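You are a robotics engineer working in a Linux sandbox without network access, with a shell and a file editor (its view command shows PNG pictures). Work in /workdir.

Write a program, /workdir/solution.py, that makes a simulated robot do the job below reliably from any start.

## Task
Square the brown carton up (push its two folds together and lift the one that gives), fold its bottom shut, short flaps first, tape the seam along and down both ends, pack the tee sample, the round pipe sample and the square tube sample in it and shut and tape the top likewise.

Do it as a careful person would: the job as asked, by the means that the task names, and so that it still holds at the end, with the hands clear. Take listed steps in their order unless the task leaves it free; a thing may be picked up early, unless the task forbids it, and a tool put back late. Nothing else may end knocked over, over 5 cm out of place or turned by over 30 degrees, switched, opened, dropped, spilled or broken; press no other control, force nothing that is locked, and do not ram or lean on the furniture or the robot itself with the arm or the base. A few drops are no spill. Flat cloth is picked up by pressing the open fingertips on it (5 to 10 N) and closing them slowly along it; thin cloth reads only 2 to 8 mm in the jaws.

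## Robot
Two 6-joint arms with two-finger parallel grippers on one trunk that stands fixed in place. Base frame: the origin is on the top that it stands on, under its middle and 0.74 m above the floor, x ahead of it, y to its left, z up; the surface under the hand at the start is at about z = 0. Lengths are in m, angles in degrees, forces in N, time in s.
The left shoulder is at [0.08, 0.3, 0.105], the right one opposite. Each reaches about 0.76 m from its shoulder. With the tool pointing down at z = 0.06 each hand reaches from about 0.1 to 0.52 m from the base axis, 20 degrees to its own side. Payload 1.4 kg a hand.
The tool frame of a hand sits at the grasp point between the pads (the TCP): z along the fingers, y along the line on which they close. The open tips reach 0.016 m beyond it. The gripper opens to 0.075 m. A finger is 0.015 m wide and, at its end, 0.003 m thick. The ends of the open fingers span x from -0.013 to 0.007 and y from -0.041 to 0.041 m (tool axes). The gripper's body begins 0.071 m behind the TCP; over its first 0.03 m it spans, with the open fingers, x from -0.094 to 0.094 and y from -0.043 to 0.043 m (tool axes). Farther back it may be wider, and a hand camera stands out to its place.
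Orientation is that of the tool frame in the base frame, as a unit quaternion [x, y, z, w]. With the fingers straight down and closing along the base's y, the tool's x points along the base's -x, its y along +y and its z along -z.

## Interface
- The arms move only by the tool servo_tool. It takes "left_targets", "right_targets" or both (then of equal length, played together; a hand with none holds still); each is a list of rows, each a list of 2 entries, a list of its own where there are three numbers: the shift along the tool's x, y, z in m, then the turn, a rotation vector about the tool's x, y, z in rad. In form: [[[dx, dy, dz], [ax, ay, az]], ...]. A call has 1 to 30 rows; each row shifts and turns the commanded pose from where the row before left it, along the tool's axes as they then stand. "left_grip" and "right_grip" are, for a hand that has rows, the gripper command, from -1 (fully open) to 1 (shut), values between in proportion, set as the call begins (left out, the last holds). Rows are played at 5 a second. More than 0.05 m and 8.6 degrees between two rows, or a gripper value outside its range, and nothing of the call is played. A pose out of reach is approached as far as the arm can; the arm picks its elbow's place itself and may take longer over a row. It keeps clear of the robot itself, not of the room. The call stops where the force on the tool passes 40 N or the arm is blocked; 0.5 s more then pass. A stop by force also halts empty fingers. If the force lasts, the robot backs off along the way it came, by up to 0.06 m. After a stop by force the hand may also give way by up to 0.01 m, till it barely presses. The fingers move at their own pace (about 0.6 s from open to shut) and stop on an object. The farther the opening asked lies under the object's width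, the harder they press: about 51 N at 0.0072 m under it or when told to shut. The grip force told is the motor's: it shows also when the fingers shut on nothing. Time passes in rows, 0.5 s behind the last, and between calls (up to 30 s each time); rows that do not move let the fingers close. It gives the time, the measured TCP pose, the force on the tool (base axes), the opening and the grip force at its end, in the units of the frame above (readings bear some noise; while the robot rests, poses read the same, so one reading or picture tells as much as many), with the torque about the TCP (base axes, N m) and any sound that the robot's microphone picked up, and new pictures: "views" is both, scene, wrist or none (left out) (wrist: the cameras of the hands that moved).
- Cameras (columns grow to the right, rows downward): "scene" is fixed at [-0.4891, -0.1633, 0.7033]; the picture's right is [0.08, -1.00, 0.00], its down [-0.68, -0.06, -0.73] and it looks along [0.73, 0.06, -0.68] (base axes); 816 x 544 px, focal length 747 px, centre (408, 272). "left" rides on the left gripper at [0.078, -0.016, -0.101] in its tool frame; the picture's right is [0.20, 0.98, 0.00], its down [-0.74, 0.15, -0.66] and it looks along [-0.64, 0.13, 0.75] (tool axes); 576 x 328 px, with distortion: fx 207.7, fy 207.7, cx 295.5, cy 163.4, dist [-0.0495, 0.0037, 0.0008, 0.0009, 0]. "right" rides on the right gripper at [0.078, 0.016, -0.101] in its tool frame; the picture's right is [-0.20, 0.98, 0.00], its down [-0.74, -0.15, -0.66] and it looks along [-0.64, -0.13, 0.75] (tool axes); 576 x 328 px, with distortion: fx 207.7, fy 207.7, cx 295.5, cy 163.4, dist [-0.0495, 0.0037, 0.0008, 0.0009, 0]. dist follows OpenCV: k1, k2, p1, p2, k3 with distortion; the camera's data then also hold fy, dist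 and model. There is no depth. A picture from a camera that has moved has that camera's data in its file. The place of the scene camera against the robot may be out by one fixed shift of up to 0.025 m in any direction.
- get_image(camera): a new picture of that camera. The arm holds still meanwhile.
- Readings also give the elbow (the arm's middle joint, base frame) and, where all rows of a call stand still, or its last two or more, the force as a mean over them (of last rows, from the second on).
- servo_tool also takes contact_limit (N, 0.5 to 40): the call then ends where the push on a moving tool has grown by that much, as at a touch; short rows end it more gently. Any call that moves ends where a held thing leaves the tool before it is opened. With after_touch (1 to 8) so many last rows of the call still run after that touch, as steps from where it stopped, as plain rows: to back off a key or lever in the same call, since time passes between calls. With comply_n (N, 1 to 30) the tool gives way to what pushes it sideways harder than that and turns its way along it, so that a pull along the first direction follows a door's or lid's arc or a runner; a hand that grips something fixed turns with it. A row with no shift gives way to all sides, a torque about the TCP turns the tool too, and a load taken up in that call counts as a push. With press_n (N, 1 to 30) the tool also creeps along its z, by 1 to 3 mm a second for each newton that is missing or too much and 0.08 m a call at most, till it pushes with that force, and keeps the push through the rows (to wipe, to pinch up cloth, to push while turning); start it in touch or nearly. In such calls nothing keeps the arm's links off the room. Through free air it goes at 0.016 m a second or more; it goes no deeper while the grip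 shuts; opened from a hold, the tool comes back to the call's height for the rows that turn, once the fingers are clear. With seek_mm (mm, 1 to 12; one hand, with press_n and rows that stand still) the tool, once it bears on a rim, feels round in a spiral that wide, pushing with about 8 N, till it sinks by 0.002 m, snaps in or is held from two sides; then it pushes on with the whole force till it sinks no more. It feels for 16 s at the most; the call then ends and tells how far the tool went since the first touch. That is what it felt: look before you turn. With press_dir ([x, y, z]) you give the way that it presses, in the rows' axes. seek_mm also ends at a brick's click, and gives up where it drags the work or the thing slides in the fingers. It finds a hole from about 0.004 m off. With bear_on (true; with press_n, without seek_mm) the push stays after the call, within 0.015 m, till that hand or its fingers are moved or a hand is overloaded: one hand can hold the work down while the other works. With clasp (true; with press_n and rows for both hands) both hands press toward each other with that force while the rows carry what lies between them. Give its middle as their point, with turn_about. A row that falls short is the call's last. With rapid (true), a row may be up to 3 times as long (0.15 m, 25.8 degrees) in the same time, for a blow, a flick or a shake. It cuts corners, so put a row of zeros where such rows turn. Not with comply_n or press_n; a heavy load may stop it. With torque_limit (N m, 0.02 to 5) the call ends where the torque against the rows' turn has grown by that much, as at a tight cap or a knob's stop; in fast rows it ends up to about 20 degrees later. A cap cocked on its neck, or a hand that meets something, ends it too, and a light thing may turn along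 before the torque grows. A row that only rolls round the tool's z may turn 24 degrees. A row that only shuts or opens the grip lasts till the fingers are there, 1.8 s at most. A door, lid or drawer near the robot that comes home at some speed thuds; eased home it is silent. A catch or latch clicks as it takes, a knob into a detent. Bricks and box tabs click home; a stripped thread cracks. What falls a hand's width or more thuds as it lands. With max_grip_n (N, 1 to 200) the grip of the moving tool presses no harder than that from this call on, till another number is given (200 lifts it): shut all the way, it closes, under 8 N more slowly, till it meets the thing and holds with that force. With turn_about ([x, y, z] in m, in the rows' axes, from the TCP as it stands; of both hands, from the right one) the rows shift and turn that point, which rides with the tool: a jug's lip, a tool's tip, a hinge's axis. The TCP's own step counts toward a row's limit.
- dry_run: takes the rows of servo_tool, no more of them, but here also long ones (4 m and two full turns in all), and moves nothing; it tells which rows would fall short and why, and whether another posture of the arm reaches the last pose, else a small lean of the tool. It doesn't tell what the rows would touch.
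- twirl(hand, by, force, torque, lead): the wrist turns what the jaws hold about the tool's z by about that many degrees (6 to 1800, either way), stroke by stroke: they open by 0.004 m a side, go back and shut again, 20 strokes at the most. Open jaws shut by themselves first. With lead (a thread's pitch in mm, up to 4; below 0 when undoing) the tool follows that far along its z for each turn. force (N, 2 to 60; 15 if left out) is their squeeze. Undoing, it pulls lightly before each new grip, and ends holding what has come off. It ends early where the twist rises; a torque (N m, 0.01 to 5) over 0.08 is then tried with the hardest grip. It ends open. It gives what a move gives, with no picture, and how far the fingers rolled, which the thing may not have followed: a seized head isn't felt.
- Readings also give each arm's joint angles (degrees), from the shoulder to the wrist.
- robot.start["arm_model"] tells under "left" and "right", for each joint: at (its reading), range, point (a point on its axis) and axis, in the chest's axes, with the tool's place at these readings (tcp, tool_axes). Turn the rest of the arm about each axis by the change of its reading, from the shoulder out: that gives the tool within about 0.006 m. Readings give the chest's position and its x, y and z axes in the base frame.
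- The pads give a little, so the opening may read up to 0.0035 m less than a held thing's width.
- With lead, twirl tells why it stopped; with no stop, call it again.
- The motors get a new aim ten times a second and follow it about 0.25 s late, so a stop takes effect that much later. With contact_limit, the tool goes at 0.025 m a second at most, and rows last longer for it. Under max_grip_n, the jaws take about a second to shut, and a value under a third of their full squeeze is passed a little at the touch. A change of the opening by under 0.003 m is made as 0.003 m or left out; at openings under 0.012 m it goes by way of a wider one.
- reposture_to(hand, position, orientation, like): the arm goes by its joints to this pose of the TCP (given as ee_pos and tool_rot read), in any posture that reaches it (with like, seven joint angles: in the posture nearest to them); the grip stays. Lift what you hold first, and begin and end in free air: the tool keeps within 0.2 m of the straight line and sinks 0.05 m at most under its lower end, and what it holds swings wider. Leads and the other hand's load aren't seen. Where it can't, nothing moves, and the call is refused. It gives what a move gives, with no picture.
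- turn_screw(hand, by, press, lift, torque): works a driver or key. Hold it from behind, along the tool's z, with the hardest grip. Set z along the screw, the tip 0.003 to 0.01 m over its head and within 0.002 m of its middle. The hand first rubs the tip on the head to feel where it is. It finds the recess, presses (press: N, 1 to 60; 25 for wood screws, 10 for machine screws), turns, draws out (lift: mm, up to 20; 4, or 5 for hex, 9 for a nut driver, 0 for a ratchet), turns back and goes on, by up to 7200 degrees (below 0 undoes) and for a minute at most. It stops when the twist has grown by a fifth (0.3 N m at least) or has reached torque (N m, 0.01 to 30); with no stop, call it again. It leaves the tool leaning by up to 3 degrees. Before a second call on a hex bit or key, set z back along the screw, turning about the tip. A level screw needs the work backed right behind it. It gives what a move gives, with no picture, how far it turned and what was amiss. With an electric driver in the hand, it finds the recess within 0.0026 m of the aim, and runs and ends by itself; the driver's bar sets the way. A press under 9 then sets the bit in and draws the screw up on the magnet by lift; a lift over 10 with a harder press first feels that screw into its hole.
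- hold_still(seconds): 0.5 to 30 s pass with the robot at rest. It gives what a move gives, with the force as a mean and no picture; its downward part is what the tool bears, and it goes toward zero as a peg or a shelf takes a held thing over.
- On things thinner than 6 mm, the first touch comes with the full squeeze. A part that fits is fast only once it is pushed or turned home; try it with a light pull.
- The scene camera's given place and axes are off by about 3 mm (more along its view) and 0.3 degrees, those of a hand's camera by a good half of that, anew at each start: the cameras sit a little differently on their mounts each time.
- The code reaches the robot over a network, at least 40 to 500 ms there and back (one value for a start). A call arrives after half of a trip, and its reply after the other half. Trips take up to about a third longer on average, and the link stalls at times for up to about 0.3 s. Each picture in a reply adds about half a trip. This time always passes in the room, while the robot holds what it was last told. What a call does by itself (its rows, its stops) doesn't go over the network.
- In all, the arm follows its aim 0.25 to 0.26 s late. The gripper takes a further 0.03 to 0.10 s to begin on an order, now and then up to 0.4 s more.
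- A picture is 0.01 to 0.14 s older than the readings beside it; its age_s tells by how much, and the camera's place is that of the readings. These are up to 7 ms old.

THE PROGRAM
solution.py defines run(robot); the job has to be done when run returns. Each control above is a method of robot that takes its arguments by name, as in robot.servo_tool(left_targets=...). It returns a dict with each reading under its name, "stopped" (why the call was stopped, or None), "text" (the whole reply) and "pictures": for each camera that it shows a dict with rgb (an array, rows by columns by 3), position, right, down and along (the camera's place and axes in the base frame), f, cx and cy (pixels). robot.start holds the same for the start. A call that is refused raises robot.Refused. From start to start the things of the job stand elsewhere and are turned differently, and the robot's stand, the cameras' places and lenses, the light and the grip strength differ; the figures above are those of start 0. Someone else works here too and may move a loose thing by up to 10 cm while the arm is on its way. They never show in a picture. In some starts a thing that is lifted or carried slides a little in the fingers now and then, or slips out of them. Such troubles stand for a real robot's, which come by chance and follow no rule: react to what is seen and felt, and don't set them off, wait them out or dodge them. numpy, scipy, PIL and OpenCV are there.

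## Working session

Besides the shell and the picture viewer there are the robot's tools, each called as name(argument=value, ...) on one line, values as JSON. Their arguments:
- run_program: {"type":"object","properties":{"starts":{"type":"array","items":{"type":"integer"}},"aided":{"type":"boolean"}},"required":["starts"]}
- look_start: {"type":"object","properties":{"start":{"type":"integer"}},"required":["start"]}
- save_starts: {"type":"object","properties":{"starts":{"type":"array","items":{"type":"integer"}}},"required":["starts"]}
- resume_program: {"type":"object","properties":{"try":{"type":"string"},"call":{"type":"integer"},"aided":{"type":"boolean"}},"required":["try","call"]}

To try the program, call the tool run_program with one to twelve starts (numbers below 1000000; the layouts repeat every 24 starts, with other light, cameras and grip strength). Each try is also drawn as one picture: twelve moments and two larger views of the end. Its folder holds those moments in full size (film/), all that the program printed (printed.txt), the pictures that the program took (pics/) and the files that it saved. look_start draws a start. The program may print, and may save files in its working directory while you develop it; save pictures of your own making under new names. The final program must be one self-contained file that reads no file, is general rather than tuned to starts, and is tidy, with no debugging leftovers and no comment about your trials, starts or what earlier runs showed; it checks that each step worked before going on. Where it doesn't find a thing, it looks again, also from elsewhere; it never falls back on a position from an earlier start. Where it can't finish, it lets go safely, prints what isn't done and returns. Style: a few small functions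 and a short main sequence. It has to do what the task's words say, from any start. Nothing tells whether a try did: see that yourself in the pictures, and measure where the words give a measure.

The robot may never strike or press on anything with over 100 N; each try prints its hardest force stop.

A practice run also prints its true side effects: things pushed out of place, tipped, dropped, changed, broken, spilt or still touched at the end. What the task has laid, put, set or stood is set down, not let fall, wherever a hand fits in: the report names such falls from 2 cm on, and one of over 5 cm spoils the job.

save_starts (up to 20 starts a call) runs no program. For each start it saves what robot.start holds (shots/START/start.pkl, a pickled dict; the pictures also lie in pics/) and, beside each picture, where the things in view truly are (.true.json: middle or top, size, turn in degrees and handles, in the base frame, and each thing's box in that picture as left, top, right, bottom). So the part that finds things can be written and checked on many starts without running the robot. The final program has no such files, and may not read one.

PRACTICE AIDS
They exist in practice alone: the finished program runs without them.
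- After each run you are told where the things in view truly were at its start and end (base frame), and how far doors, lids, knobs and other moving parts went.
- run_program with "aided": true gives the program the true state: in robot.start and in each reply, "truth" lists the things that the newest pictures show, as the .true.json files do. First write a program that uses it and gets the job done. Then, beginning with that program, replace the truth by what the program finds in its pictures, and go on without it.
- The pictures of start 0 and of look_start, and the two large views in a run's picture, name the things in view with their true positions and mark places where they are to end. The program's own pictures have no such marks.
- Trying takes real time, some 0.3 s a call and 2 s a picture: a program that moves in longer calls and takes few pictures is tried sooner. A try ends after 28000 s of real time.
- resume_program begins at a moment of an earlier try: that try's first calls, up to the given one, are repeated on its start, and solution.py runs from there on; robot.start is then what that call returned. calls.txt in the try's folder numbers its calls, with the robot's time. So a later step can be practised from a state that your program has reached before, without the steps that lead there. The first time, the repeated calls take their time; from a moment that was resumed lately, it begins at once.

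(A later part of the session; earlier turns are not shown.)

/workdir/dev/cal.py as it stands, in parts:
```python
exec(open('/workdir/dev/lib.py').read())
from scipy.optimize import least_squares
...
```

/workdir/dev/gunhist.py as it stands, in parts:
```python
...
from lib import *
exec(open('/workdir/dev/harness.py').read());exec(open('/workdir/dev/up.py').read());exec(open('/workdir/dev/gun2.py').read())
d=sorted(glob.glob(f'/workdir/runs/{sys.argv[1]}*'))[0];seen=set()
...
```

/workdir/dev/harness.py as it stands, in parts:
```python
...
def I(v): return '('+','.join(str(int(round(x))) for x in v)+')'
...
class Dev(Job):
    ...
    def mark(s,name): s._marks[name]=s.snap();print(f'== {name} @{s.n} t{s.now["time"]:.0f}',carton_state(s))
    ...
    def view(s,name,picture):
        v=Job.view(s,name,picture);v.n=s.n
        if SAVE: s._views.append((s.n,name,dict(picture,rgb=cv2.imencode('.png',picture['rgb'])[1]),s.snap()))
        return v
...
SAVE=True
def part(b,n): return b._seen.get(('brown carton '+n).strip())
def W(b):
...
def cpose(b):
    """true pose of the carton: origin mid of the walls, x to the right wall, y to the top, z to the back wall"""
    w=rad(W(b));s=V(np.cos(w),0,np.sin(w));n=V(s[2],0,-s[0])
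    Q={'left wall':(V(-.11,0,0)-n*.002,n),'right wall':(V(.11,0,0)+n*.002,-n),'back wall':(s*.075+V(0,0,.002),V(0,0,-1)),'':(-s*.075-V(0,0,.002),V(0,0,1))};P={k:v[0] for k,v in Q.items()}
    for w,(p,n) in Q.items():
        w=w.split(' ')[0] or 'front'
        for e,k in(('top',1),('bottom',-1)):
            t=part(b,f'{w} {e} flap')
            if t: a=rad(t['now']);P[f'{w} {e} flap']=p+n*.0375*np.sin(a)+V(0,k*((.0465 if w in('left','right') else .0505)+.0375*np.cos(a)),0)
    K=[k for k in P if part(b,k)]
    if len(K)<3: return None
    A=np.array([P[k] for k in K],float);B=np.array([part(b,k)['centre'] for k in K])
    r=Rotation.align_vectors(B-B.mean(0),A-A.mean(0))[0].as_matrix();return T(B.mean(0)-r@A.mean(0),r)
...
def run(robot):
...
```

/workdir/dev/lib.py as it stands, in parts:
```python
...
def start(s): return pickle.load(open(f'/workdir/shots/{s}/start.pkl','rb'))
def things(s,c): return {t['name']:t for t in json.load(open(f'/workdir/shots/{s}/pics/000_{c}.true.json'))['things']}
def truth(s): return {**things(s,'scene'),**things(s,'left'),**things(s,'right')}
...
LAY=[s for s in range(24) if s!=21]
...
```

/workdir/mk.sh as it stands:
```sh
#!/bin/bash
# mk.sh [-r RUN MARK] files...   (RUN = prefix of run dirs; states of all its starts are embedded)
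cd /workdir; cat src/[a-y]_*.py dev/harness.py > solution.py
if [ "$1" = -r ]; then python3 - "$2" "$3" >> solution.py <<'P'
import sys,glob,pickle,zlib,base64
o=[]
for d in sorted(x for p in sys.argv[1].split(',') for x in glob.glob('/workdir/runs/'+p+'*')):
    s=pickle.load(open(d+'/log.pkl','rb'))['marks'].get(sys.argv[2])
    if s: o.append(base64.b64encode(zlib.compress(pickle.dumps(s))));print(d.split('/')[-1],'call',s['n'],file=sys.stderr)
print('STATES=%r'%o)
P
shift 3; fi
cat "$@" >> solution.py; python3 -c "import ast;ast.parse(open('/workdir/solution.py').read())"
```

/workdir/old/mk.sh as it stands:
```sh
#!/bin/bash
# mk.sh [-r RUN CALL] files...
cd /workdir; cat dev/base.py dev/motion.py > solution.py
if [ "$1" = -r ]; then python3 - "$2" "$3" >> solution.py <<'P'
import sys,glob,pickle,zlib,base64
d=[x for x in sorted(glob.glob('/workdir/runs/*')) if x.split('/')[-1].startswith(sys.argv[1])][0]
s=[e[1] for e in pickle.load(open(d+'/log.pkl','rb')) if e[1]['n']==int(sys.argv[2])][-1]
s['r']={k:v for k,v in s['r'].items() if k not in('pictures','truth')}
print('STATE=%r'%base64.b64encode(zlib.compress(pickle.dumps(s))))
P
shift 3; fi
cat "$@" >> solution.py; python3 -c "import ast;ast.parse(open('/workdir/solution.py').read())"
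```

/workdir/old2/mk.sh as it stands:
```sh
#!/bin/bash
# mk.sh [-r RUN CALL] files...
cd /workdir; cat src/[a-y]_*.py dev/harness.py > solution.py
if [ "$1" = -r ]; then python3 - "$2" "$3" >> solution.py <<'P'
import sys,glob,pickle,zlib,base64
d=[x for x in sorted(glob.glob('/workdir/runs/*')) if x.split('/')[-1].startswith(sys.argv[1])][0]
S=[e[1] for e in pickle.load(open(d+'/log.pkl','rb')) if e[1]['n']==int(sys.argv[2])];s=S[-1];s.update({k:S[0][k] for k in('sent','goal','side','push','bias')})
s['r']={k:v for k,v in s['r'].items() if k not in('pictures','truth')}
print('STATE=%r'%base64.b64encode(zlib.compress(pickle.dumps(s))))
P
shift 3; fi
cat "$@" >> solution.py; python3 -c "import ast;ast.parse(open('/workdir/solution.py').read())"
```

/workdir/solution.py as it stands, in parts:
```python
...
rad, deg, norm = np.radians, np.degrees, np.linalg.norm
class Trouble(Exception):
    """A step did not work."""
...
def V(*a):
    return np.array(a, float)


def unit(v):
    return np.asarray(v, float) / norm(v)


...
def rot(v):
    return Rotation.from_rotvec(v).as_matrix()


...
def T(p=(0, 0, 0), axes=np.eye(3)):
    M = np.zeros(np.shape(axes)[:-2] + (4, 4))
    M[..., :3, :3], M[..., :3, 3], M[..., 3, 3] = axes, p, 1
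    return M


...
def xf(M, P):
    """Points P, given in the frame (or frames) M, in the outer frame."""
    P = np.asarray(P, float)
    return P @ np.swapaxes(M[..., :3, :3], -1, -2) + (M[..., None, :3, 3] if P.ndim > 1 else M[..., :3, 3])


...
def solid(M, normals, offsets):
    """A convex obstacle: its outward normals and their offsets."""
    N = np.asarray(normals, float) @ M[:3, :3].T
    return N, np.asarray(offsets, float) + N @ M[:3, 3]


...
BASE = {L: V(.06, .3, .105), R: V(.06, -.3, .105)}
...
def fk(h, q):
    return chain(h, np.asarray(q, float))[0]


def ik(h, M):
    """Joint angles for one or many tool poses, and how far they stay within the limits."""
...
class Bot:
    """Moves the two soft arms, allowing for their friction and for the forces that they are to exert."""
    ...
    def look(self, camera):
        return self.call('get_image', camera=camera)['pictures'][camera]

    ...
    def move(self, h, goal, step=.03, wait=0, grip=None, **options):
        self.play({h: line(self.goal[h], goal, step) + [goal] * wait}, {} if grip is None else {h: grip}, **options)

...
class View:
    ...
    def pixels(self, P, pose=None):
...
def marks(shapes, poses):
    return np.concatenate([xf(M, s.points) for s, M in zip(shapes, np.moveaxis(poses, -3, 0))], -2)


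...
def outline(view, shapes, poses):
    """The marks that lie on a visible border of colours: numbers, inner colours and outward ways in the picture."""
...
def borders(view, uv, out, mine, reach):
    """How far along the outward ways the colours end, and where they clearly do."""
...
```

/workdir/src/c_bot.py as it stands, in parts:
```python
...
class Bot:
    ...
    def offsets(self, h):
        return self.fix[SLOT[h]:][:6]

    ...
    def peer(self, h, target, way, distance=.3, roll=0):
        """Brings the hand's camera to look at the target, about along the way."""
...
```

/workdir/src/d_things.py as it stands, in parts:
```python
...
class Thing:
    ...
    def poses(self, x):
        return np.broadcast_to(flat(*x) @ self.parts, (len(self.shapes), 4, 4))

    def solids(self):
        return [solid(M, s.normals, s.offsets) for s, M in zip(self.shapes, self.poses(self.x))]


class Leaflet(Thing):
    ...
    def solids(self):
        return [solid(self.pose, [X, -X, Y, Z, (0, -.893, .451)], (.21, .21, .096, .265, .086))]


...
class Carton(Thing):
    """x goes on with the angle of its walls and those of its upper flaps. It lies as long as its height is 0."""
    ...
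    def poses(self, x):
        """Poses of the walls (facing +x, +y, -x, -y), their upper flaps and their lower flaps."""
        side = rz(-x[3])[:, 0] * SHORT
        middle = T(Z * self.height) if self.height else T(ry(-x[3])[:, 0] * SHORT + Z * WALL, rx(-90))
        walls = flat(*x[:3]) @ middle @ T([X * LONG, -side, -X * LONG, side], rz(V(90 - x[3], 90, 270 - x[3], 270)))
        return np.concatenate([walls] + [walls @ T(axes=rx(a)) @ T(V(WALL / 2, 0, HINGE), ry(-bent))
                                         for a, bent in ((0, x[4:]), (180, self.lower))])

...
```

```bash
cd /workdir && cat > src/e_survey.py <<'E'


# ---------------------------------------------------------------- getting to know the bench

class Job(Bot):
    """The robot together with what it knows of the things."""

    def __init__(self, robot):
        super().__init__(robot)
        self.leaflet, self.gun = Leaflet(.45, -.05, -60), Gun(.35, -.4, 0)
        self.carton = Carton(.2, -.1, -70, 2, 0, 0, 0, 0)


def glance(b, h, target, slant=.6, distance=.3, roll=0):
    """A picture of the target, from above and from the arm's own side."""
    b.peer(h, target, unit((target - BASE[h]) * (1, 1, 0)) * slant - Z, distance, roll)
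    return b.look(h)


def survey(b):
    """Finds the things, and from their pictures learns how far the robot's readings are off."""
    b.solids['clutter'] = [solid(T(), [Z], [.06])]
    find(b, b.leaflet, [b.view(*item) for item in b.robot.start['pictures'].items()], (.3, .45, 90), .03)
    views = glance(b, L, V(.25, 0, 0)) + glance(b, R, V(.45, -.55, 0)) + b.look('scene')
    find(b, b.carton, views, (.3, .35, 90), .04)
    middle = xf(b.carton.pose, X * .075)
    for slant, roll in ((.3, 0), (.8, -70), (.8, 70)):
        views += glance(b, L, middle, slant, .3, roll) + glance(b, R, middle + (.08, 0, 0), slant - .3, .3, roll)
    views += glance(b, R, V(.6, -.25, 0), .8) + b.look('scene')
    for thing, span in ((b.carton, (.05, .05, 10)), (b.gun, (.35, .4, 180)), (b.leaflet, (.1, .1, 20))):
        find(b, thing, views, span, .03)
    del b.solids['clutter']
    return views
E
cat > dev/mock.py <<'E'
# kinematic stand-in: catches crashes, reach and self-collision before a real run.  mock.py START[,START..] [v]
import sys,io,contextlib,os,json;os.chdir('/tmp')
G={'__name__':'sol','MOCK':1};exec(open('/workdir/solution.py').read(),G);globals().update({k:v for k,v in G.items() if k!='__name__'})
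LAYOUT=pickle.load(open('/workdir/dev/layouts.pkl','rb'))
class Mock:
    class Refused(Exception): pass
    def __init__(s,k):
        s.start=pickle.load(open(f'/workdir/shots/{k%24}/start.pkl','rb'));s.pics=s.start['pictures']
        s.cmd={h:T(s.start[h+'_ee_pos'],Rotation.from_quat(s.start[h+'_tool_rot']).as_matrix()) for h in BASE}
        if 'STATES' in G:
            st=[pickle.loads(zlib.decompress(base64.b64decode(x))) for x in G['STATES']];st=min(st,key=lambda a:norm(a['leaflet'][2]['x'][:2]-LAYOUT[k%24]['leaflet'][:2]));s.cmd=st['sent'];s.start=dict(st['r'],pictures=s.pics)
        s.r=dict(s.start,text='',stopped=None)
    def servo_tool(s,views=None,**a):
        s.r=r=dict(s.r)
        for h in BASE:
            for d,w in a.get(h+'_targets',[]): s.cmd[h]=s.cmd[h]@T(d,rot(w))
            M=s.cmd[h];r[h+'_ee_pos']=M[:3,3];r[h+'_tool_rot']=Rotation.from_matrix(M[:3,:3]).as_quat()
            if h+'_grip' in a: r[h+'_finger_gap']=.0375*(1-a[h+'_grip'])
        r['time']+=.5+.2*max(len(a.get(h+'_targets',[])) for h in BASE);return r
    def get_image(s,camera): return {'pictures':s.pics}
def aims(s,h,path):
    if ik(h,path)[1].min()<-2: raise Trouble('reach '+h)
    s.goal[h]=path[-1];return [fk(h,ik(h,M)[0]-s.offsets(h)) for M in path]
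Bot.aims=aims;Bot.look=lambda s,*c:[];Bot.view=lambda s,*c:None;Dev.view=Bot.view;Dev.snap=lambda s:dict.fromkeys(('n','seen','r','goal','fix','push'))
def touch(s,h,goal,*a,**k): s.move(h,goal);return goal
Bot.touch=touch
def find(b,t,views,*a,**k):
    if not hasattr(t,'share'): t.x[:3]=LAYOUT[K%24][t.name]
    t.share=1;b.solids[t.name]=t.solids();return True
G['find']=find
if os.path.exists('/workdir/dev/mock_more.py'): exec(open('/workdir/dev/mock_more.py').read())
for K in eval(sys.argv[1]+','):
    o=io.StringIO();t0=time.time()
    with contextlib.redirect_stdout(o): G['run'](Mock(K))
    print('START',K,f'{time.time()-t0:.0f}s')
    for l in o.getvalue().split('\n'):
        if l.strip() and (l[0] not in '#=' or len(sys.argv)>2): print(' ',l[:200])
E
cat > dev/vis.py <<'E'
exec(open('/workdir/dev/lib.py').read())
exec(open('/workdir/dev/harness.py').read())
class Still:
    def __init__(s,r): s.start=r
def load(run): return pickle.load(open(sorted(glob.glob(f'/workdir/runs/{run}*'))[0]+'/log.pkl','rb'))
def revive(snap,fix=None):
    b=Dev(Still(snap['r']),dict(snap));b._seen=snap['seen']
    if fix is not None: b.fix=fix
    return b
def review(e,fix=None,tints=None):
    n,name,p,snap=e;b=revive(snap,fix)
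    if tints: b.tints=tints
    v=Job.view(b,name,dict(p,rgb=cv2.imdecode(p['rgb'],1)));v.n=n;return v
PAL=np.uint8([(200,100,0),(60,120,170),(0,160,255),(0,0,255),(0,255,0),(220,220,220)])
def draw(v,things,zoom=1,crop=False):
    im=np.uint8(255*np.clip(v.rgb[:,:,::-1]/255,0,1)**.8).copy();im[v.robot<9]=im[v.robot<9]*.7
    im=cv2.resize(im,None,fx=zoom,fy=zoom,interpolation=cv2.INTER_CUBIC)
    for t in things:
        keep,mine,uv,out=outline(v,t.shapes,t.poses(t.x))
        if len(keep):
            off,ok=borders(v,uv,out,mine,4)
            for p,o,k in zip(uv,off,ok): cv2.circle(im,tuple(np.int32(((p+.5)*zoom-.5)*8)),10,(0,255,0) if k and abs(o)<2 else (0,0,255),-1,16,3)
    if crop: t=things[0];c=v.pixels(marks(t.shapes,t.poses(t.x)).mean(0))*zoom;im=cv2.getRectSubPix(im,crop,(int(c[0]),int(c[1])))
    cv2.putText(im,f'{v.n}{v.name[0]}',(3,16),0,.6,(0,255,255),2);return im
E
cat > /tmp/m1.py <<'E'
exec(open('/workdir/dev/lib.py').read())
O={}
for s in LAY:
    t={**truth(s+24 if os.path.exists(f'/workdir/shots/{s+24}') else s),**truth(s)};o={}
    for k,v in t.items():
        if not k.startswith('brown'): o[k.replace('red ','')]=V(*v['centre'][:2],v.get('yaw',0))
    g=lambda n:V(*t['brown carton '+n]['centre'][:2])
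    if 'brown carton' in t: c=t['brown carton'];o['carton']=V(*c['centre'][:2],c['yaw'])
    else:
        a,c=g('back wall'),g('left wall');u=unit(a-c);o['carton']=V(*((a+c)/2-u*.0575),deg(np.arctan2(u[1],u[0])))
    O[s]=o;print(s,I(o['carton']*(1000,1000,1)),len(o),end=' | ')
O[10].setdefault('leaflet',V(.48,0,-90));print(O[10]['leaflet'])
pickle.dump(O,open('/workdir/dev/layouts.pkl','wb'))
E
python3 /tmp/m1.py
cat > dev/j1.py <<'E'
def job(b):
    survey(b);print('fix',np.round(b.fix/DOUBT,1));b.mark('survey')
E
./mk.sh dev/j1.py && python3 dev/mock.py 0,10,19,23 v
```

```text
0 (103,-145,-45) 7 | 1 (96,-172,-45) 6 | 2 (127,-162,-49) 7 | 3 (103,-145,-45) 7 | 4 (103,-145,-45) 7 | 5 (103,-145,-45) 7 | 6 (122,-180,-42) 7 | 7 (103,-145,-45) 7 | 8 (103,-145,-45) 7 | 9 (134,-158,-67) 7 | 10 (205,-9,-107) 7 | 11 (167,-27,-120) 7 | 12 (188,-141,-72) 6 | 13 (146,-148,-34) 6 | 14 (102,-175,-43) 6 | 15 (169,-181,-45) 6 | 16 (157,-186,-67) 6 | 17 (202,-160,-69) 6 | 18 (103,-145,-45) 7 | 19 (99,-160,-46) 6 | 20 (109,-138,-43) 7 | 22 (169,-23,-86) 6 | 23 (144,-195,-52) 7 | [  0.473  -0.237 -94.   ]
START 0 2s
  ! room #0 left -0.007
  fix [0. 0. 0. 0. 0. 0. 0. 0. 0. 0. 0. 0. 0. 0. 0. 0. 0. 0. 0. 0. 0. 0. 0. 0.]
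  == survey @9 t30 
  == end @9 t30 
START 10 2s
  fix [0. 0. 0. 0. 0. 0. 0. 0. 0. 0. 0. 0. 0. 0. 0. 0. 0. 0. 0. 0. 0. 0. 0. 0.]
  == survey @9 t29 
  == end @9 t29 
START 19 2s
  fix [0. 0. 0. 0. 0. 0. 0. 0. 0. 0. 0. 0. 0. 0. 0. 0. 0. 0. 0. 0. 0. 0. 0. 0.]
  == survey @9 t27 
  == end @9 t27 
START 23 2s
  ! room #0 left -0.024
  fix [0. 0. 0. 0. 0. 0. 0. 0. 0. 0. 0. 0. 0. 0. 0. 0. 0. 0. 0. 0. 0. 0. 0. 0.]
  == survey @9 t32 
  == end @9 t32 
```

```bash
cd /workdir && python3 - <<'E'
s=open('src/d_things.py').read()
s=s.replace('''
    def solids(self):
        return [solid(self.pose, [X, -X, Y, Z, (0, -.893, .451)], (.21, .21, .096, .265, .086))]
''','')
open('src/d_things.py','w').write(s)
E
./mk.sh dev/j1.py && python3 dev/mock.py 0,1,2,5,6,9,11,12,13,14,15,16,17,20,22,23
```

```text
START 0 3s
  fix [0. 0. 0. 0. 0. 0. 0. 0. 0. 0. 0. 0. 0. 0. 0. 0. 0. 0. 0. 0. 0. 0. 0. 0.]
START 1 2s
  fix [0. 0. 0. 0. 0. 0. 0. 0. 0. 0. 0. 0. 0. 0. 0. 0. 0. 0. 0. 0. 0. 0. 0. 0.]
START 2 5s
  fix [0. 0. 0. 0. 0. 0. 0. 0. 0. 0. 0. 0. 0. 0. 0. 0. 0. 0. 0. 0. 0. 0. 0. 0.]
START 5 3s
  fix [0. 0. 0. 0. 0. 0. 0. 0. 0. 0. 0. 0. 0. 0. 0. 0. 0. 0. 0. 0. 0. 0. 0. 0.]
START 6 2s
  fix [0. 0. 0. 0. 0. 0. 0. 0. 0. 0. 0. 0. 0. 0. 0. 0. 0. 0. 0. 0. 0. 0. 0. 0.]
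START 9 6s
  fix [0. 0. 0. 0. 0. 0. 0. 0. 0. 0. 0. 0. 0. 0. 0. 0. 0. 0. 0. 0. 0. 0. 0. 0.]
START 11 3s
  fix [0. 0. 0. 0. 0. 0. 0. 0. 0. 0. 0. 0. 0. 0. 0. 0. 0. 0. 0. 0. 0. 0. 0. 0.]
START 12 3s
  fix [0. 0. 0. 0. 0. 0. 0. 0. 0. 0. 0. 0. 0. 0. 0. 0. 0. 0. 0. 0. 0. 0. 0. 0.]
START 13 6s
  fix [0. 0. 0. 0. 0. 0. 0. 0. 0. 0. 0. 0. 0. 0. 0. 0. 0. 0. 0. 0. 0. 0. 0. 0.]
START 14 5s
  fix [0. 0. 0. 0. 0. 0. 0. 0. 0. 0. 0. 0. 0. 0. 0. 0. 0. 0. 0. 0. 0. 0. 0. 0.]
START 15 3s
  fix [0. 0. 0. 0. 0. 0. 0. 0. 0. 0. 0. 0. 0. 0. 0. 0. 0. 0. 0. 0. 0. 0. 0. 0.]
START 16 5s
  fix [0. 0. 0. 0. 0. 0. 0. 0. 0. 0. 0. 0. 0. 0. 0. 0. 0. 0. 0. 0. 0. 0. 0. 0.]
START 17 2s
  fix [0. 0. 0. 0. 0. 0. 0. 0. 0. 0. 0. 0. 0. 0. 0. 0. 0. 0. 0. 0. 0. 0. 0. 0.]
START 20 5s
  fix [0. 0. 0. 0. 0. 0. 0. 0. 0. 0. 0. 0. 0. 0. 0. 0. 0. 0. 0. 0. 0. 0. 0. 0.]
START 22 9s
  fix [0. 0. 0. 0. 0. 0. 0. 0. 0. 0. 0. 0. 0. 0. 0. 0. 0. 0. 0. 0. 0. 0. 0. 0.]
START 23 6s
  fix [0. 0. 0. 0. 0. 0. 0. 0. 0. 0. 0. 0. 0. 0. 0. 0. 0. 0. 0. 0. 0. 0. 0. 0.]
```

run_program(starts=[0,1,12,19,22,23], aided=true)

```text
start 0: the program ran to its end; ended at 41 s after 20 calls; force stops 0; side effects: none; picture: runs/065_start0/film.png
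truly, at the start (base frame, m): brown carton middle [0.103, -0.145, 0.002], turned -45.0 degrees; tee sample middle [0.693, -0.204, 0.018], turned -148.0 degrees; brown carton inside top [0.071, -0.176, 0.079], turned -45.0 degrees; round pipe sample middle [0.582, -0.17, 0.019], turned -133.0 degrees; square tube sample middle [0.753, -0.38, 0.015], turned 40.0 degrees; red tape gun middle [0.401, -0.41, 0.029], turned 50.0 degrees; brown carton back top flap middle [0.271, -0.188, 0.011], turned to 0.0 degrees (shut 90.0, open 0.0); brown carton back wall middle [0.209, -0.251, 0.011], turned to 178.0 degrees (shut 90.0, open 0.0); brown carton back bottom flap middle [0.146, -0.314, 0.011], turned to 0.0 degrees (shut 90.0, open 0.0); leaflet middle [0.404, 0.04, 0.133], turned -44.0 degrees; brown carton front top flap middle [0.165, -0.082, 0.002], turned to 0.0 degrees (shut 90.0, open 0.0); insulating tape middle [0.697, -0.477, 0.01], turned -51.0 degrees; brown carton left top flap middle [0.138, -0.06, 0.008], turned to 0.0 degrees (shut 90.0, open 0.0); brown carton left wall middle [0.078, -0.12, 0.008], turned to 2.0 degrees (shut 90.0, open 0.0); brown carton front bottom flap middle [0.04, -0.208, 0.002], turned to 0.0 degrees (shut 90.0, open 0.0); brown carton left bottom flap middle [0.018, -0.18, 0.008], turned to 0.0 degrees (shut 90.0, open 0.0)
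truly, at the end (base frame, m): brown carton middle [0.103, -0.145, 0.002], turned -45.0 degrees; tee sample middle [0.693, -0.204, 0.018], turned -148.0 degrees; brown carton inside top [0.071, -0.176, 0.079], turned -45.0 degrees; round pipe sample middle [0.582, -0.17, 0.019], turned -133.0 degrees; square tube sample middle [0.753, -0.38, 0.015], turned 40.0 degrees; brown carton left top flap middle [0.138, -0.06, 0.008], turned to 0.0 degrees (shut 90.0, open 0.0); brown carton front top flap middle [0.165, -0.082, 0.002], turned to 0.0 degrees (shut 90.0, open 0.0); brown carton left wall middle [0.078, -0.12, 0.008], turned to 2.0 degrees (shut 90.0, open 0.0); red tape gun middle [0.401, -0.41, 0.029], turned 50.0 degrees; brown carton back top flap middle [0.271, -0.188, 0.011], turned to 0.0 degrees (shut 90.0, open 0.0); brown carton left bottom flap middle [0.018, -0.18, 0.008], turned to 0.0 degrees (shut 90.0, open 0.0); brown carton front bottom flap middle [0.04, -0.208, 0.002], turned to 0.0 degrees (shut 90.0, open 0.0); brown carton back wall middle [0.209, -0.251, 0.011], turned to 178.0 degrees (shut 90.0, open 0.0); brown carton back bottom flap middle [0.146, -0.314, 0.011], turned to 0.0 degrees (shut 90.0, open 0.0); leaflet middle [0.404, 0.04, 0.133], turned -44.0 degrees; insulating tape middle [0.697, -0.477, 0.01], turned -51.0 degrees
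truly, parts that move: brown carton back top flap turns from 90 (shut) to 0 (open) degrees: 0 at the start, 0 to 0 on the way, 0 at the end; brown carton back wall turns from 90 (shut) to 0 (open) degrees: 178 at the start, 178 to 178 on the way, 178 at the end; brown carton back bottom flap turns from 90 (shut) to 0 (open) degrees: 0 at the start, 0 to 0 on the way, 0 at the end; brown carton front top flap turns from 90 (shut) to 0 (open) degrees: 0 at the start, 0 to 0 on the way, 0 at the end; brown carton left top flap turns from 90 (shut) to 0 (open) degrees: 0 at the start, 0 to 0 on the way, 0 at the end; brown carton left wall turns from 90 (shut) to 0 (open) degrees: 2 at the start, 2 to 2 on the way, 2 at the end; brown carton front bottom flap turns from 90 (shut) to 0 (open) degrees: 0 at the start, 0 to 0 on the way, 0 at the end; brown carton left bottom flap turns from 90 (shut) to 0 (open) degrees: 0 at the start, 0 to 0 on the way, 0 at the end

start 1: the program ran to its end; ended at 38 s after 20 calls; force stops 0; side effects: none; picture: runs/065_start1/film.png
truly, at the start (base frame, m): brown carton middle [0.096, -0.172, 0.002], turned -45.0 degrees; tee sample middle [0.486, -0.305, 0.018], turned 126.0 degrees; brown carton inside top [0.064, -0.203, 0.079], turned -45.0 degrees; round pipe sample middle [0.355, -0.142, 0.019], turned 141.0 degrees; square tube sample middle [0.765, -0.46, 0.015], turned -106.0 degrees; brown carton right bottom flap middle [0.165, -0.363, 0.004], turned to -0.0 degrees (shut 90.0, open 0.0); brown carton back bottom flap middle [0.137, -0.341, 0.011], turned to 0.0 degrees (shut 90.0, open 0.0); red tape gun middle [0.471, -0.551, 0.029], turned 50.0 degrees; brown carton right wall middle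 [0.225, -0.304, 0.004], turned to 2.0 degrees (shut 90.0, open 0.0); leaflet middle [0.499, -0.042, 0.133], turned -54.0 degrees; brown carton back wall middle [0.201, -0.278, 0.011], turned to 178.0 degrees (shut 90.0, open 0.0); brown carton left top flap middle [0.132, -0.087, 0.008], turned to 0.0 degrees (shut 90.0, open 0.0); brown carton front top flap middle [0.159, -0.109, 0.002], turned to 0.0 degrees (shut 90.0, open 0.0); brown carton right top flap middle [0.286, -0.244, 0.004], turned to -0.0 degrees (shut 90.0, open 0.0); brown carton back top flap middle [0.264, -0.216, 0.011], turned to 0.0 degrees (shut 90.0, open 0.0); brown carton front bottom flap middle [0.032, -0.234, 0.002], turned to 0.0 degrees (shut 90.0, open 0.0)
truly, at the end (base frame, m): brown carton middle [0.096, -0.172, 0.002], turned -45.0 degrees; tee sample middle [0.486, -0.305, 0.018], turned 126.0 degrees; brown carton inside top [0.064, -0.203, 0.079], turned -45.0 degrees; round pipe sample middle [0.355, -0.142, 0.019], turned 141.0 degrees; square tube sample middle [0.765, -0.46, 0.015], turned -106.0 degrees; brown carton left top flap middle [0.132, -0.087, 0.008], turned to 0.0 degrees (shut 90.0, open 0.0); brown carton front top flap middle [0.159, -0.109, 0.002], turned to 0.0 degrees (shut 90.0, open 0.0); brown carton left wall middle [0.071, -0.146, 0.008], turned to 2.0 degrees (shut 90.0, open 0.0); brown carton back top flap middle [0.264, -0.216, 0.011], turned to 0.0 degrees (shut 90.0, open 0.0); leaflet middle [0.499, -0.042, 0.133], turned -54.0 degrees; brown carton back wall middle [0.201, -0.278, 0.011], turned to 178.0 degrees (shut 90.0, open 0.0); brown carton left bottom flap middle [0.01, -0.206, 0.008], turned to 0.0 degrees (shut 90.0, open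 0.0); brown carton front bottom flap middle [0.032, -0.234, 0.002], turned to 0.0 degrees (shut 90.0, open 0.0); brown carton back bottom flap middle [0.137, -0.341, 0.011], turned to 0.0 degrees (shut 90.0, open 0.0); red tape gun middle [0.471, -0.551, 0.029], turned 50.0 degrees
truly, parts that move: brown carton right bottom flap turns from 90 (shut) to 0 (open) degrees: -0 at the start, -0 to -0 on the way, -0 at the end; brown carton back bottom flap turns from 90 (shut) to 0 (open) degrees: 0 at the start, 0 to 0 on the way, 0 at the end; brown carton right wall turns from 90 (shut) to 0 (open) degrees: 2 at the start, 2 to 2 on the way, 2 at the end; brown carton back wall turns from 90 (shut) to 0 (open) degrees: 178 at the start, 178 to 178 on the way, 178 at the end; brown carton left top flap turns from 90 (shut) to 0 (open) degrees: 0 at the start, 0 to 0 on the way, 0 at the end; brown carton front top flap turns from 90 (shut) to 0 (open) degrees: 0 at the start, 0 to 0 on the way, 0 at the end; brown carton right top flap turns from 90 (shut) to 0 (open) degrees: -0 at the start, -0 to -0 on the way, -0 at the end; brown carton back top flap turns from 90 (shut) to 0 (open) degrees: 0 at the start, 0 to 0 on the way, 0 at the end

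start 12: the program ran to its end; ended at 5 s after 2 calls; force stops 0; side effects: none; picture: runs/065_start12/film.png
truly, at the start (base frame, m): tee sample middle [0.763, -0.298, 0.018], turned 95.0 degrees; brown carton inside top [0.145, -0.155, 0.079], turned -72.0 degrees; round pipe sample middle [0.749, -0.124, 0.019], turned 77.0 degrees; square tube sample middle [0.68, -0.454, 0.015], turned -110.0 degrees; brown carton back top flap middle [0.318, -0.257, 0.011], turned to 0.0 degrees (shut 90.0, open 0.0); brown carton back wall middle [0.233, -0.284, 0.011], turned to 178.0 degrees (shut 90.0, open 0.0); red tape gun middle [0.471, -0.48, 0.029], turned 50.0 degrees; leaflet middle [0.466, 0.017, 0.133], turned -43.0 degrees; brown carton front top flap middle [0.273, -0.114, 0.002], turned to 0.0 degrees (shut 90.0, open 0.0); brown carton back bottom flap middle [0.149, -0.311, 0.011], turned to 0.0 degrees (shut 90.0, open 0.0); brown carton left top flap middle [0.258, -0.082, 0.008], turned to 0.0 degrees (shut 90.0, open 0.0); brown carton left wall middle [0.177, -0.108, 0.008], turned to 2.0 degrees (shut 90.0, open 0.0); brown carton front bottom flap middle [0.103, -0.168, 0.002], turned to 0.0 degrees (shut 90.0, open 0.0); brown carton left bottom flap middle [0.096, -0.133, 0.008], turned to 0.0 degrees (shut 90.0, open 0.0)
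truly, at the end (base frame, m): tee sample middle [0.763, -0.298, 0.018], turned 95.0 degrees; brown carton inside top [0.145, -0.155, 0.079], turned -72.0 degrees; round pipe sample middle [0.749, -0.124, 0.019], turned 77.0 degrees; square tube sample middle [0.68, -0.454, 0.015], turned -110.0 degrees; brown carton back top flap middle [0.318, -0.257, 0.011], turned to 0.0 degrees (shut 90.0, open 0.0); brown carton back wall middle [0.233, -0.284, 0.011], turned to 178.0 degrees (shut 90.0, open 0.0); red tape gun middle [0.471, -0.48, 0.029], turned 50.0 degrees; leaflet middle [0.466, 0.017, 0.133], turned -43.0 degrees; brown carton front top flap middle [0.273, -0.114, 0.002], turned to 0.0 degrees (shut 90.0, open 0.0); brown carton back bottom flap middle [0.149, -0.311, 0.011], turned to 0.0 degrees (shut 90.0, open 0.0); brown carton left top flap middle [0.258, -0.082, 0.008], turned to 0.0 degrees (shut 90.0, open 0.0); brown carton left wall middle [0.177, -0.108, 0.008], turned to 2.0 degrees (shut 90.0, open 0.0); brown carton front bottom flap middle [0.103, -0.168, 0.002], turned to 0.0 degrees (shut 90.0, open 0.0); brown carton left bottom flap middle [0.096, -0.133, 0.008], turned to 0.0 degrees (shut 90.0, open 0.0)
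truly, parts that move: brown carton back top flap turns from 90 (shut) to 0 (open) degrees: 0 at the start, 0 to 0 on the way, 0 at the end; brown carton back wall turns from 90 (shut) to 0 (open) degrees: 178 at the start, 178 to 178 on the way, 178 at the end; brown carton front top flap turns from 90 (shut) to 0 (open) degrees: 0 at the start, 0 to 0 on the way, 0 at the end; brown carton back bottom flap turns from 90 (shut) to 0 (open) degrees: 0 at the start, 0 to 0 on the way, 0 at the end; brown carton left top flap turns from 90 (shut) to 0 (open) degrees: 0 at the start, 0 to 0 on the way, 0 at the end; brown carton left wall turns from 90 (shut) to 0 (open) degrees: 2 at the start, 2 to 2 on the way, 2 at the end; brown carton front bottom flap turns from 90 (shut) to 0 (open) degrees: 0 at the start, 0 to 0 on the way, 0 at the end; brown carton left bottom flap turns from 90 (shut) to 0 (open) degrees: 0 at the start, 0 to 0 on the way, 0 at the end

start 19: the program ran to its end; ended at 46 s after 21 calls; force stops 0; side effects: none; picture: runs/065_start19/film.png
truly, at the start (base frame, m): brown carton middle [0.099, -0.16, 0.002], turned -46.0 degrees; tee sample middle [0.66, -0.415, 0.018], turned 50.0 degrees; brown carton inside top [0.067, -0.191, 0.079], turned -46.0 degrees; round pipe sample middle [0.717, -0.244, 0.019], turned 30.0 degrees; square tube sample middle [0.59, -0.347, 0.015], turned -71.0 degrees; red tape gun middle [0.401, -0.48, 0.029], turned 50.0 degrees; leaflet middle [0.356, -0.046, 0.133], turned -47.0 degrees; brown carton right bottom flap middle [0.168, -0.351, 0.004], turned to -0.0 degrees (shut 90.0, open 0.0); brown carton back bottom flap middle [0.14, -0.329, 0.011], turned to 0.0 degrees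 (shut 90.0, open 0.0); brown carton right wall middle [0.229, -0.292, 0.004], turned to 2.0 degrees (shut 90.0, open 0.0); brown carton left top flap middle [0.135, -0.075, 0.008], turned to 0.0 degrees (shut 90.0, open 0.0); brown carton back wall middle [0.204, -0.267, 0.011], turned to 178.0 degrees (shut 90.0, open 0.0); brown carton front top flap middle [0.163, -0.098, 0.002], turned to 0.0 degrees (shut 90.0, open 0.0); brown carton right top flap middle [0.289, -0.233, 0.004], turned to -0.0 degrees (shut 90.0, open 0.0); brown carton back top flap middle [0.267, -0.205, 0.011], turned to 0.0 degrees (shut 90.0, open 0.0); brown carton front bottom flap middle [0.036, -0.222, 0.002], turned to 0.0 degrees (shut 90.0, open 0.0)
truly, at the end (base frame, m): brown carton middle [0.099, -0.16, 0.002], turned -46.0 degrees; tee sample middle [0.66, -0.415, 0.018], turned 50.0 degrees; brown carton inside top [0.067, -0.191, 0.079], turned -46.0 degrees; round pipe sample middle [0.717, -0.244, 0.019], turned 30.0 degrees; square tube sample middle [0.59, -0.347, 0.015], turned -71.0 degrees; brown carton left top flap middle [0.135, -0.075, 0.008], turned to 0.0 degrees (shut 90.0, open 0.0); brown carton front top flap middle [0.163, -0.098, 0.002], turned to 0.0 degrees (shut 90.0, open 0.0); brown carton left wall middle [0.074, -0.135, 0.008], turned to 2.0 degrees (shut 90.0, open 0.0); brown carton back top flap middle [0.267, -0.205, 0.011], turned to 0.0 degrees (shut 90.0, open 0.0); leaflet middle [0.365, -0.037, 0.133], turned -50.0 degrees; brown carton back wall middle [0.204, -0.267, 0.011], turned to 178.0 degrees (shut 90.0, open 0.0); brown carton left bottom flap middle [0.014, -0.194, 0.008], turned to 0.0 degrees (shut 90.0, open 0.0); red tape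 gun middle [0.401, -0.48, 0.029], turned 50.0 degrees; brown carton front bottom flap middle [0.036, -0.222, 0.002], turned to 0.0 degrees (shut 90.0, open 0.0); brown carton back bottom flap middle [0.14, -0.329, 0.011], turned to 0.0 degrees (shut 90.0, open 0.0); insulating tape middle [0.697, -0.548, 0.01], turned -51.0 degrees
truly, parts that move: brown carton right bottom flap turns from 90 (shut) to 0 (open) degrees: -0 at the start, -0 to -0 on the way, -0 at the end; brown carton back bottom flap turns from 90 (shut) to 0 (open) degrees: 0 at the start, 0 to 0 on the way, 0 at the end; brown carton right wall turns from 90 (shut) to 0 (open) degrees: 2 at the start, 2 to 2 on the way, 2 at the end; brown carton left top flap turns from 90 (shut) to 0 (open) degrees: 0 at the start, 0 to 0 on the way, 0 at the end; brown carton back wall turns from 90 (shut) to 0 (open) degrees: 178 at the start, 178 to 178 on the way, 178 at the end; brown carton front top flap turns from 90 (shut) to 0 (open) degrees: 0 at the start, 0 to 0 on the way, 0 at the end; brown carton right top flap turns from 90 (shut) to 0 (open) degrees: -0 at the start, -0 to -0 on the way, -0 at the end; brown carton back top flap turns from 90 (shut) to 0 (open) degrees: 0 at the start, 0 to 0 on the way, 0 at the end

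start 22: the program ran to its end; ended at 44 s after 21 calls; force stops 0; side effects: none; picture: runs/065_start22/film.png
truly, at the start (base frame, m): brown carton middle [0.169, -0.023, 0.002], turned -86.0 degrees; tee sample middle [0.478, -0.554, 0.018], turned 84.0 degrees; brown carton inside top [0.125, -0.026, 0.079], turned -86.0 degrees; round pipe sample middle [0.296, -0.379, 0.019], turned -35.0 degrees; square tube sample middle [0.408, -0.726, 0.015], turned 46.0 degrees; brown carton back top flap middle [0.268, -0.166, 0.011], turned to 0.0 degrees (shut 90.0, open 0.0); brown carton back wall middle [0.179, -0.172, 0.011], turned to 178.0 degrees (shut 90.0, open 0.0); leaflet middle [0.48, -0.094, 0.133], turned -106.0 degrees; brown carton back bottom flap middle [0.091, -0.178, 0.011], turned to 0.0 degrees (shut 90.0, open 0.0); red tape gun middle [0.144, -0.523, 0.029], turned 5.0 degrees; brown carton front top flap middle [0.258, -0.017, 0.002], turned to 0.0 degrees (shut 90.0, open 0.0); brown carton left top flap middle [0.251, 0.018, 0.008], turned to 0.0 degrees (shut 90.0, open 0.0); brown carton left wall middle [0.167, 0.012, 0.008], turned to 2.0 degrees (shut 90.0, open 0.0); brown carton front bottom flap middle [0.08, -0.029, 0.002], turned to 0.0 degrees (shut 90.0, open 0.0); brown carton left bottom flap middle [0.082, 0.007, 0.008], turned to 0.0 degrees (shut 90.0, open 0.0)
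truly, at the end (base frame, m): brown carton middle [0.169, -0.023, 0.002], turned -86.0 degrees; tee sample middle [0.478, -0.554, 0.018], turned 84.0 degrees; brown carton inside top [0.125, -0.026, 0.079], turned -86.0 degrees; round pipe sample middle [0.296, -0.379, 0.019], turned -35.0 degrees; square tube sample middle [0.408, -0.726, 0.015], turned 46.0 degrees; brown carton left wall middle [0.167, 0.012, 0.008], turned to 2.0 degrees (shut 90.0, open 0.0); brown carton left bottom flap middle [0.082, 0.007, 0.008], turned to 0.0 degrees (shut 90.0, open 0.0); brown carton left top flap middle [0.251, 0.018, 0.008], turned to 0.0 degrees (shut 90.0, open 0.0); brown carton front bottom flap middle [0.08, -0.029, 0.002], turned to 0.0 degrees (shut 90.0, open 0.0); brown carton front top flap middle [0.258, -0.017, 0.002], turned to 0.0 degrees (shut 90.0, open 0.0); brown carton back wall middle [0.179, -0.172, 0.011], turned to 178.0 degrees (shut 90.0, open 0.0); brown carton back bottom flap middle [0.091, -0.178, 0.011], turned to 0.0 degrees (shut 90.0, open 0.0); brown carton back top flap middle [0.268, -0.166, 0.011], turned to 0.0 degrees (shut 90.0, open 0.0); leaflet middle [0.48, -0.094, 0.133], turned -106.0 degrees; red tape gun middle [0.144, -0.523, 0.029], turned 5.0 degrees
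truly, parts that move: brown carton back top flap turns from 90 (shut) to 0 (open) degrees: 0 at the start, 0 to 0 on the way, 0 at the end; brown carton back wall turns from 90 (shut) to 0 (open) degrees: 178 at the start, 178 to 178 on the way, 178 at the end; brown carton back bottom flap turns from 90 (shut) to 0 (open) degrees: 0 at the start, 0 to 0 on the way, 0 at the end; brown carton front top flap turns from 90 (shut) to 0 (open) degrees: 0 at the start, 0 to 0 on the way, 0 at the end; brown carton left top flap turns from 90 (shut) to 0 (open) degrees: 0 at the start, 0 to 0 on the way, 0 at the end; brown carton left wall turns from 90 (shut) to 0 (open) degrees: 2 at the start, 2 to 2 on the way, 2 at the end; brown carton front bottom flap turns from 90 (shut) to 0 (open) degrees: 0 at the start, 0 to 0 on the way, 0 at the end; brown carton left bottom flap turns from 90 (shut) to 0 (open) degrees: 0 at the start, 0 to 0 on the way, 0 at the end

start 23: the program ran to its end; ended at 40 s after 20 calls; force stops 0; side effects: none; picture: runs/065_start23/film.png
truly, at the start (base frame, m): brown carton middle [0.144, -0.195, 0.002], turned -52.0 degrees; tee sample middle [0.812, -0.411, 0.018], turned 51.0 degrees; brown carton inside top [0.109, -0.223, 0.079], turned -52.0 degrees; round pipe sample middle [0.549, -0.226, 0.019], turned -20.0 degrees; square tube sample middle [0.594, -0.35, 0.015], turned 104.0 degrees; brown carton back top flap middle [0.306, -0.259, 0.011], turned to 0.0 degrees (shut 90.0, open 0.0); red tape gun middle [0.401, -0.48, 0.029], turned 50.0 degrees; brown carton back wall middle [0.236, -0.314, 0.011], turned to 178.0 degrees (shut 90.0, open 0.0); leaflet middle [0.33, 0.008, 0.133], turned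 -58.0 degrees; brown carton front top flap middle [0.214, -0.141, 0.002], turned to 0.0 degrees (shut 90.0, open 0.0); brown carton back bottom flap middle [0.165, -0.368, 0.011], turned to 0.0 degrees (shut 90.0, open 0.0); brown carton left top flap middle [0.189, -0.116, 0.008], turned to 0.0 degrees (shut 90.0, open 0.0); brown carton left wall middle [0.122, -0.168, 0.008], turned to 2.0 degrees (shut 90.0, open 0.0); brown carton front bottom flap middle [0.074, -0.25, 0.002], turned to 0.0 degrees (shut 90.0, open 0.0); brown carton left bottom flap middle [0.055, -0.22, 0.008], turned to 0.0 degrees (shut 90.0, open 0.0); insulating tape middle [0.697, -0.548, 0.01], turned -51.0 degrees
truly, at the end (base frame, m): brown carton middle [0.144, -0.195, 0.002], turned -52.0 degrees; tee sample middle [0.812, -0.411, 0.018], turned 51.0 degrees; brown carton inside top [0.109, -0.223, 0.079], turned -52.0 degrees; round pipe sample middle [0.549, -0.226, 0.019], turned -20.0 degrees; square tube sample middle [0.594, -0.35, 0.015], turned 104.0 degrees; brown carton left top flap middle [0.189, -0.116, 0.008], turned to 0.0 degrees (shut 90.0, open 0.0); brown carton left wall middle [0.122, -0.168, 0.008], turned to 2.0 degrees (shut 90.0, open 0.0); brown carton front top flap middle [0.214, -0.141, 0.002], turned to 0.0 degrees (shut 90.0, open 0.0); brown carton left bottom flap middle [0.055, -0.22, 0.008], turned to 0.0 degrees (shut 90.0, open 0.0); brown carton front bottom flap middle [0.074, -0.25, 0.002], turned to 0.0 degrees (shut 90.0, open 0.0); leaflet middle [0.33, 0.008, 0.133], turned -58.0 degrees; brown carton back top flap middle [0.306, -0.259, 0.011], turned to 0.0 degrees (shut 90.0, open 0.0); brown carton back wall middle [0.236, -0.314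, 0.011], turned to 178.0 degrees (shut 90.0, open 0.0); red tape gun middle [0.401, -0.48, 0.029], turned 50.0 degrees; brown carton back bottom flap middle [0.165, -0.368, 0.011], turned to 0.0 degrees (shut 90.0, open 0.0); insulating tape middle [0.697, -0.548, 0.01], turned -51.0 degrees
truly, parts that move: brown carton back top flap turns from 90 (shut) to 0 (open) degrees: 0 at the start, 0 to 0 on the way, 0 at the end; brown carton back wall turns from 90 (shut) to 0 (open) degrees: 178 at the start, 178 to 178 on the way, 178 at the end; brown carton front top flap turns from 90 (shut) to 0 (open) degrees: 0 at the start, 0 to 0 on the way, 0 at the end; brown carton back bottom flap turns from 90 (shut) to 0 (open) degrees: 0 at the start, 0 to 0 on the way, 0 at the end; brown carton left top flap turns from 90 (shut) to 0 (open) degrees: 0 at the start, 0 to 0 on the way, 0 at the end; brown carton left wall turns from 90 (shut) to 0 (open) degrees: 2 at the start, 2 to 2 on the way, 2 at the end; brown carton front bottom flap turns from 90 (shut) to 0 (open) degrees: 0 at the start, 0 to 0 on the way, 0 at the end; brown carton left bottom flap turns from 90 (shut) to 0 (open) degrees: 0 at the start, 0 to 0 on the way, 0 at the end
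```

```bash
cd /workdir && cat > dev/pr.sh <<'E'
#!/bin/bash
# pr.sh RUN [grep pattern]
for d in /workdir/runs/$1*; do echo "--- $(basename $d)"; grep -v '^\s*$' $d/printed.txt | grep -E "${2:-.}" | cut -c1-${W:-190}; done
E
chmod +x dev/pr.sh; dev/pr.sh 065; cat runs/065_start12/calls.txt | cut -c1-300
```

```text
--- 065_start0
#0 find leaflet 3v 0.47 (415,41,-44) err (11,1)[-0.3] 0.8s
#5 find carton 3v 0.92 (99,-147,-45,2,0,0,0,0) err (-4,-3)[0.1 0.2] 0.8s
#20 find carton 11v 0.91 (102,-148,-45,2,0,0,0,0) err (-1,-3)[0.3 0.3] 0.8s
#20 find tape gun 11v 0.67 (403,-415,51) err (2,-5)[0.8] 1.4s
#20 find leaflet 11v 0.55 (406,38,-44) err (2,-2)[0.4] 0.9s
fix [ 0.9  0.7  0.4  0.2 -0.2  0.3 -0.3  0.3 -0.3  0.7 -0.6  1.  -0.2  0.6 -1.6  0.7  0.5  0.5  1.2  0.1 -0.4  0.5  0.3 -0.7]
== survey @20 t40 W2.0 C(156,-198,6)(-45,0,0)
== end @20 t40 W2.0 C(156,-198,6)(-45,0,0)
--- 065_start1
#0 find leaflet 3v 0.52 (468,-53,-55) err (-31,-11)[-0.7] 1.1s
#5 find carton 3v 0.10 (200,-100,-70,2,0,0,0,0) err (104,71)[-24.5   0. ] 0.9s
#20 find carton 11v 0.07 (200,-100,-70,2,0,0,0,0) err (104,71)[-24.5   0. ] 1.8s
#20 find tape gun 11v 0.37 (440,-560,50) err (-31,-9)[-0.4] 1.5s
#20 find leaflet 11v 0.39 (487,-31,-59) err (-12,11)[-5.] 0.9s
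fix [ 0.3 -0.   0.1  0.3  0.1 -1.2  0.  -0.  -0.1  0.1 -0.1  0.   0.6 -1.2 -0.   0.1  0.1 -0.2 -0.5 -0.2 -0.7 -0.6  0.2  0.3]
== survey @20 t37 W2.0 C(148,-225,6)(-46,0,0)
== end @20 t37 W2.0 C(148,-225,6)(-46,0,0)
--- 065_start12
#0 find leaflet 3v 0.63 (466,20,-44) err (0,3)[-0.8] 0.9s
   >>#1 ['stopped in row 4 (left hand): the arm was blocked; the commanded pose is now the measured one']
TROUBLE a move was stopped: stopped in row 4 (left hand): the arm was blocked; the commanded pose is now the measured one ['job:932', 'survey:824', 'glance:816', 'peer:699', 'travel:680', 'p
== end @2 t5 W2.0 C(211,-213,6)(-72,0,0)
--- 065_start19
#0 find leaflet 3v 0.56 (371,-44,-47) err (15,2)[0.1] 0.7s
#6 find carton 3v 0.68 (118,-179,-46,2,0,0,0,0) err (19,-19)[ 0.1 -0. ] 1.2s
#21 find carton 11v 0.52 (101,-169,-46,2,0,0,0,0) err (2,-9)[-0.5 -0.2] 2.0s
#21 find tape gun 11v 0.44 (396,-492,50) err (-5,-12)[0.2] 1.4s
#21 find leaflet 11v 0.30 (371,-44,-47) err (6,-7)[3.1] 0.9s
fix [-1.1 -0.3  0.8 -0.1  1.7  0.8 -1.2  1.6  0.7 -2.9 -2.3  0.3  0.5  0.1 -0.   0.6  0.2  0.8 -0.5 -0.5 -0.2 -0.6  0.9  2. ]
== survey @21 t45 W2.0 C(151,-213,6)(-46,0,0)
== end @21 t45 W2.0 C(151,-213,6)(-46,0,0)
--- 065_start22
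#0 find leaflet 3v 0.45 (477,-93,-105) err (-3,1)[1.1] 0.7s
#5 find carton 3v 0.76 (176,-45,-86,2,0,0,0,0) err (7,-23)[-0.2  0.3] 0.3s
#21 find carton 11v 0.82 (177,-22,-85,3,0,0,0,0) err (8,1)[0.8 0.6] 0.9s
#21 find tape gun 11v 0.70 (157,-524,5) err (13,-1)[0.3] 1.4s
#21 find leaflet 11v 0.54 (489,-88,-104) err (9,6)[1.6] 0.9s
fix [ 1.9  1.3  0.1  2.  -0.9  0.8  1.5  0.8  0.7  0.5 -0.4  0.2 -1.1  0.2  0.9  1.   0.7 -0.1  0.2  0.7 -0.7  0.1 -1.5 -1.6]
== survey @21 t43 W2.0 C(174,-97,6)(-86,0,0)
== end @21 t43 W2.0 C(174,-97,6)(-86,0,0)
--- 065_start23
#0 find leaflet 3v 0.66 (340,13,-58) err (10,5)[0.1] 0.8s
#5 find carton 3v 0.89 (135,-205,-53,2,0,0,0,0) err (-9,-10)[-0.4 -0.1] 0.9s
#20 find carton 11v 0.94 (138,-201,-52,2,0,0,0,0) err (-6,-6)[-0.2 -0.4] 1.1s
#20 find tape gun 11v 0.64 (396,-490,51) err (-5,-10)[0.5] 1.5s
#20 find leaflet 11v 0.50 (327,-1,-58) err (-3,-9)[-0.] 1.0s
fix [-0.6  1.1  0.4 -0.6  0.2  0.4  1.1  0.2  0.5 -0.3 -0.   0.4  0.6  0.4 -1.6  1.5  0.8 -0.3 -0.9 -0.8 -1.   0.4  1.3 -1.5]
== survey @20 t39 W2.0 C(190,-255,6)(-52,0,0)
== end @20 t39 W2.0 C(190,-255,6)(-52,0,0)
1 3.8 s servo_tool
2 4.6 s reposture_to
```

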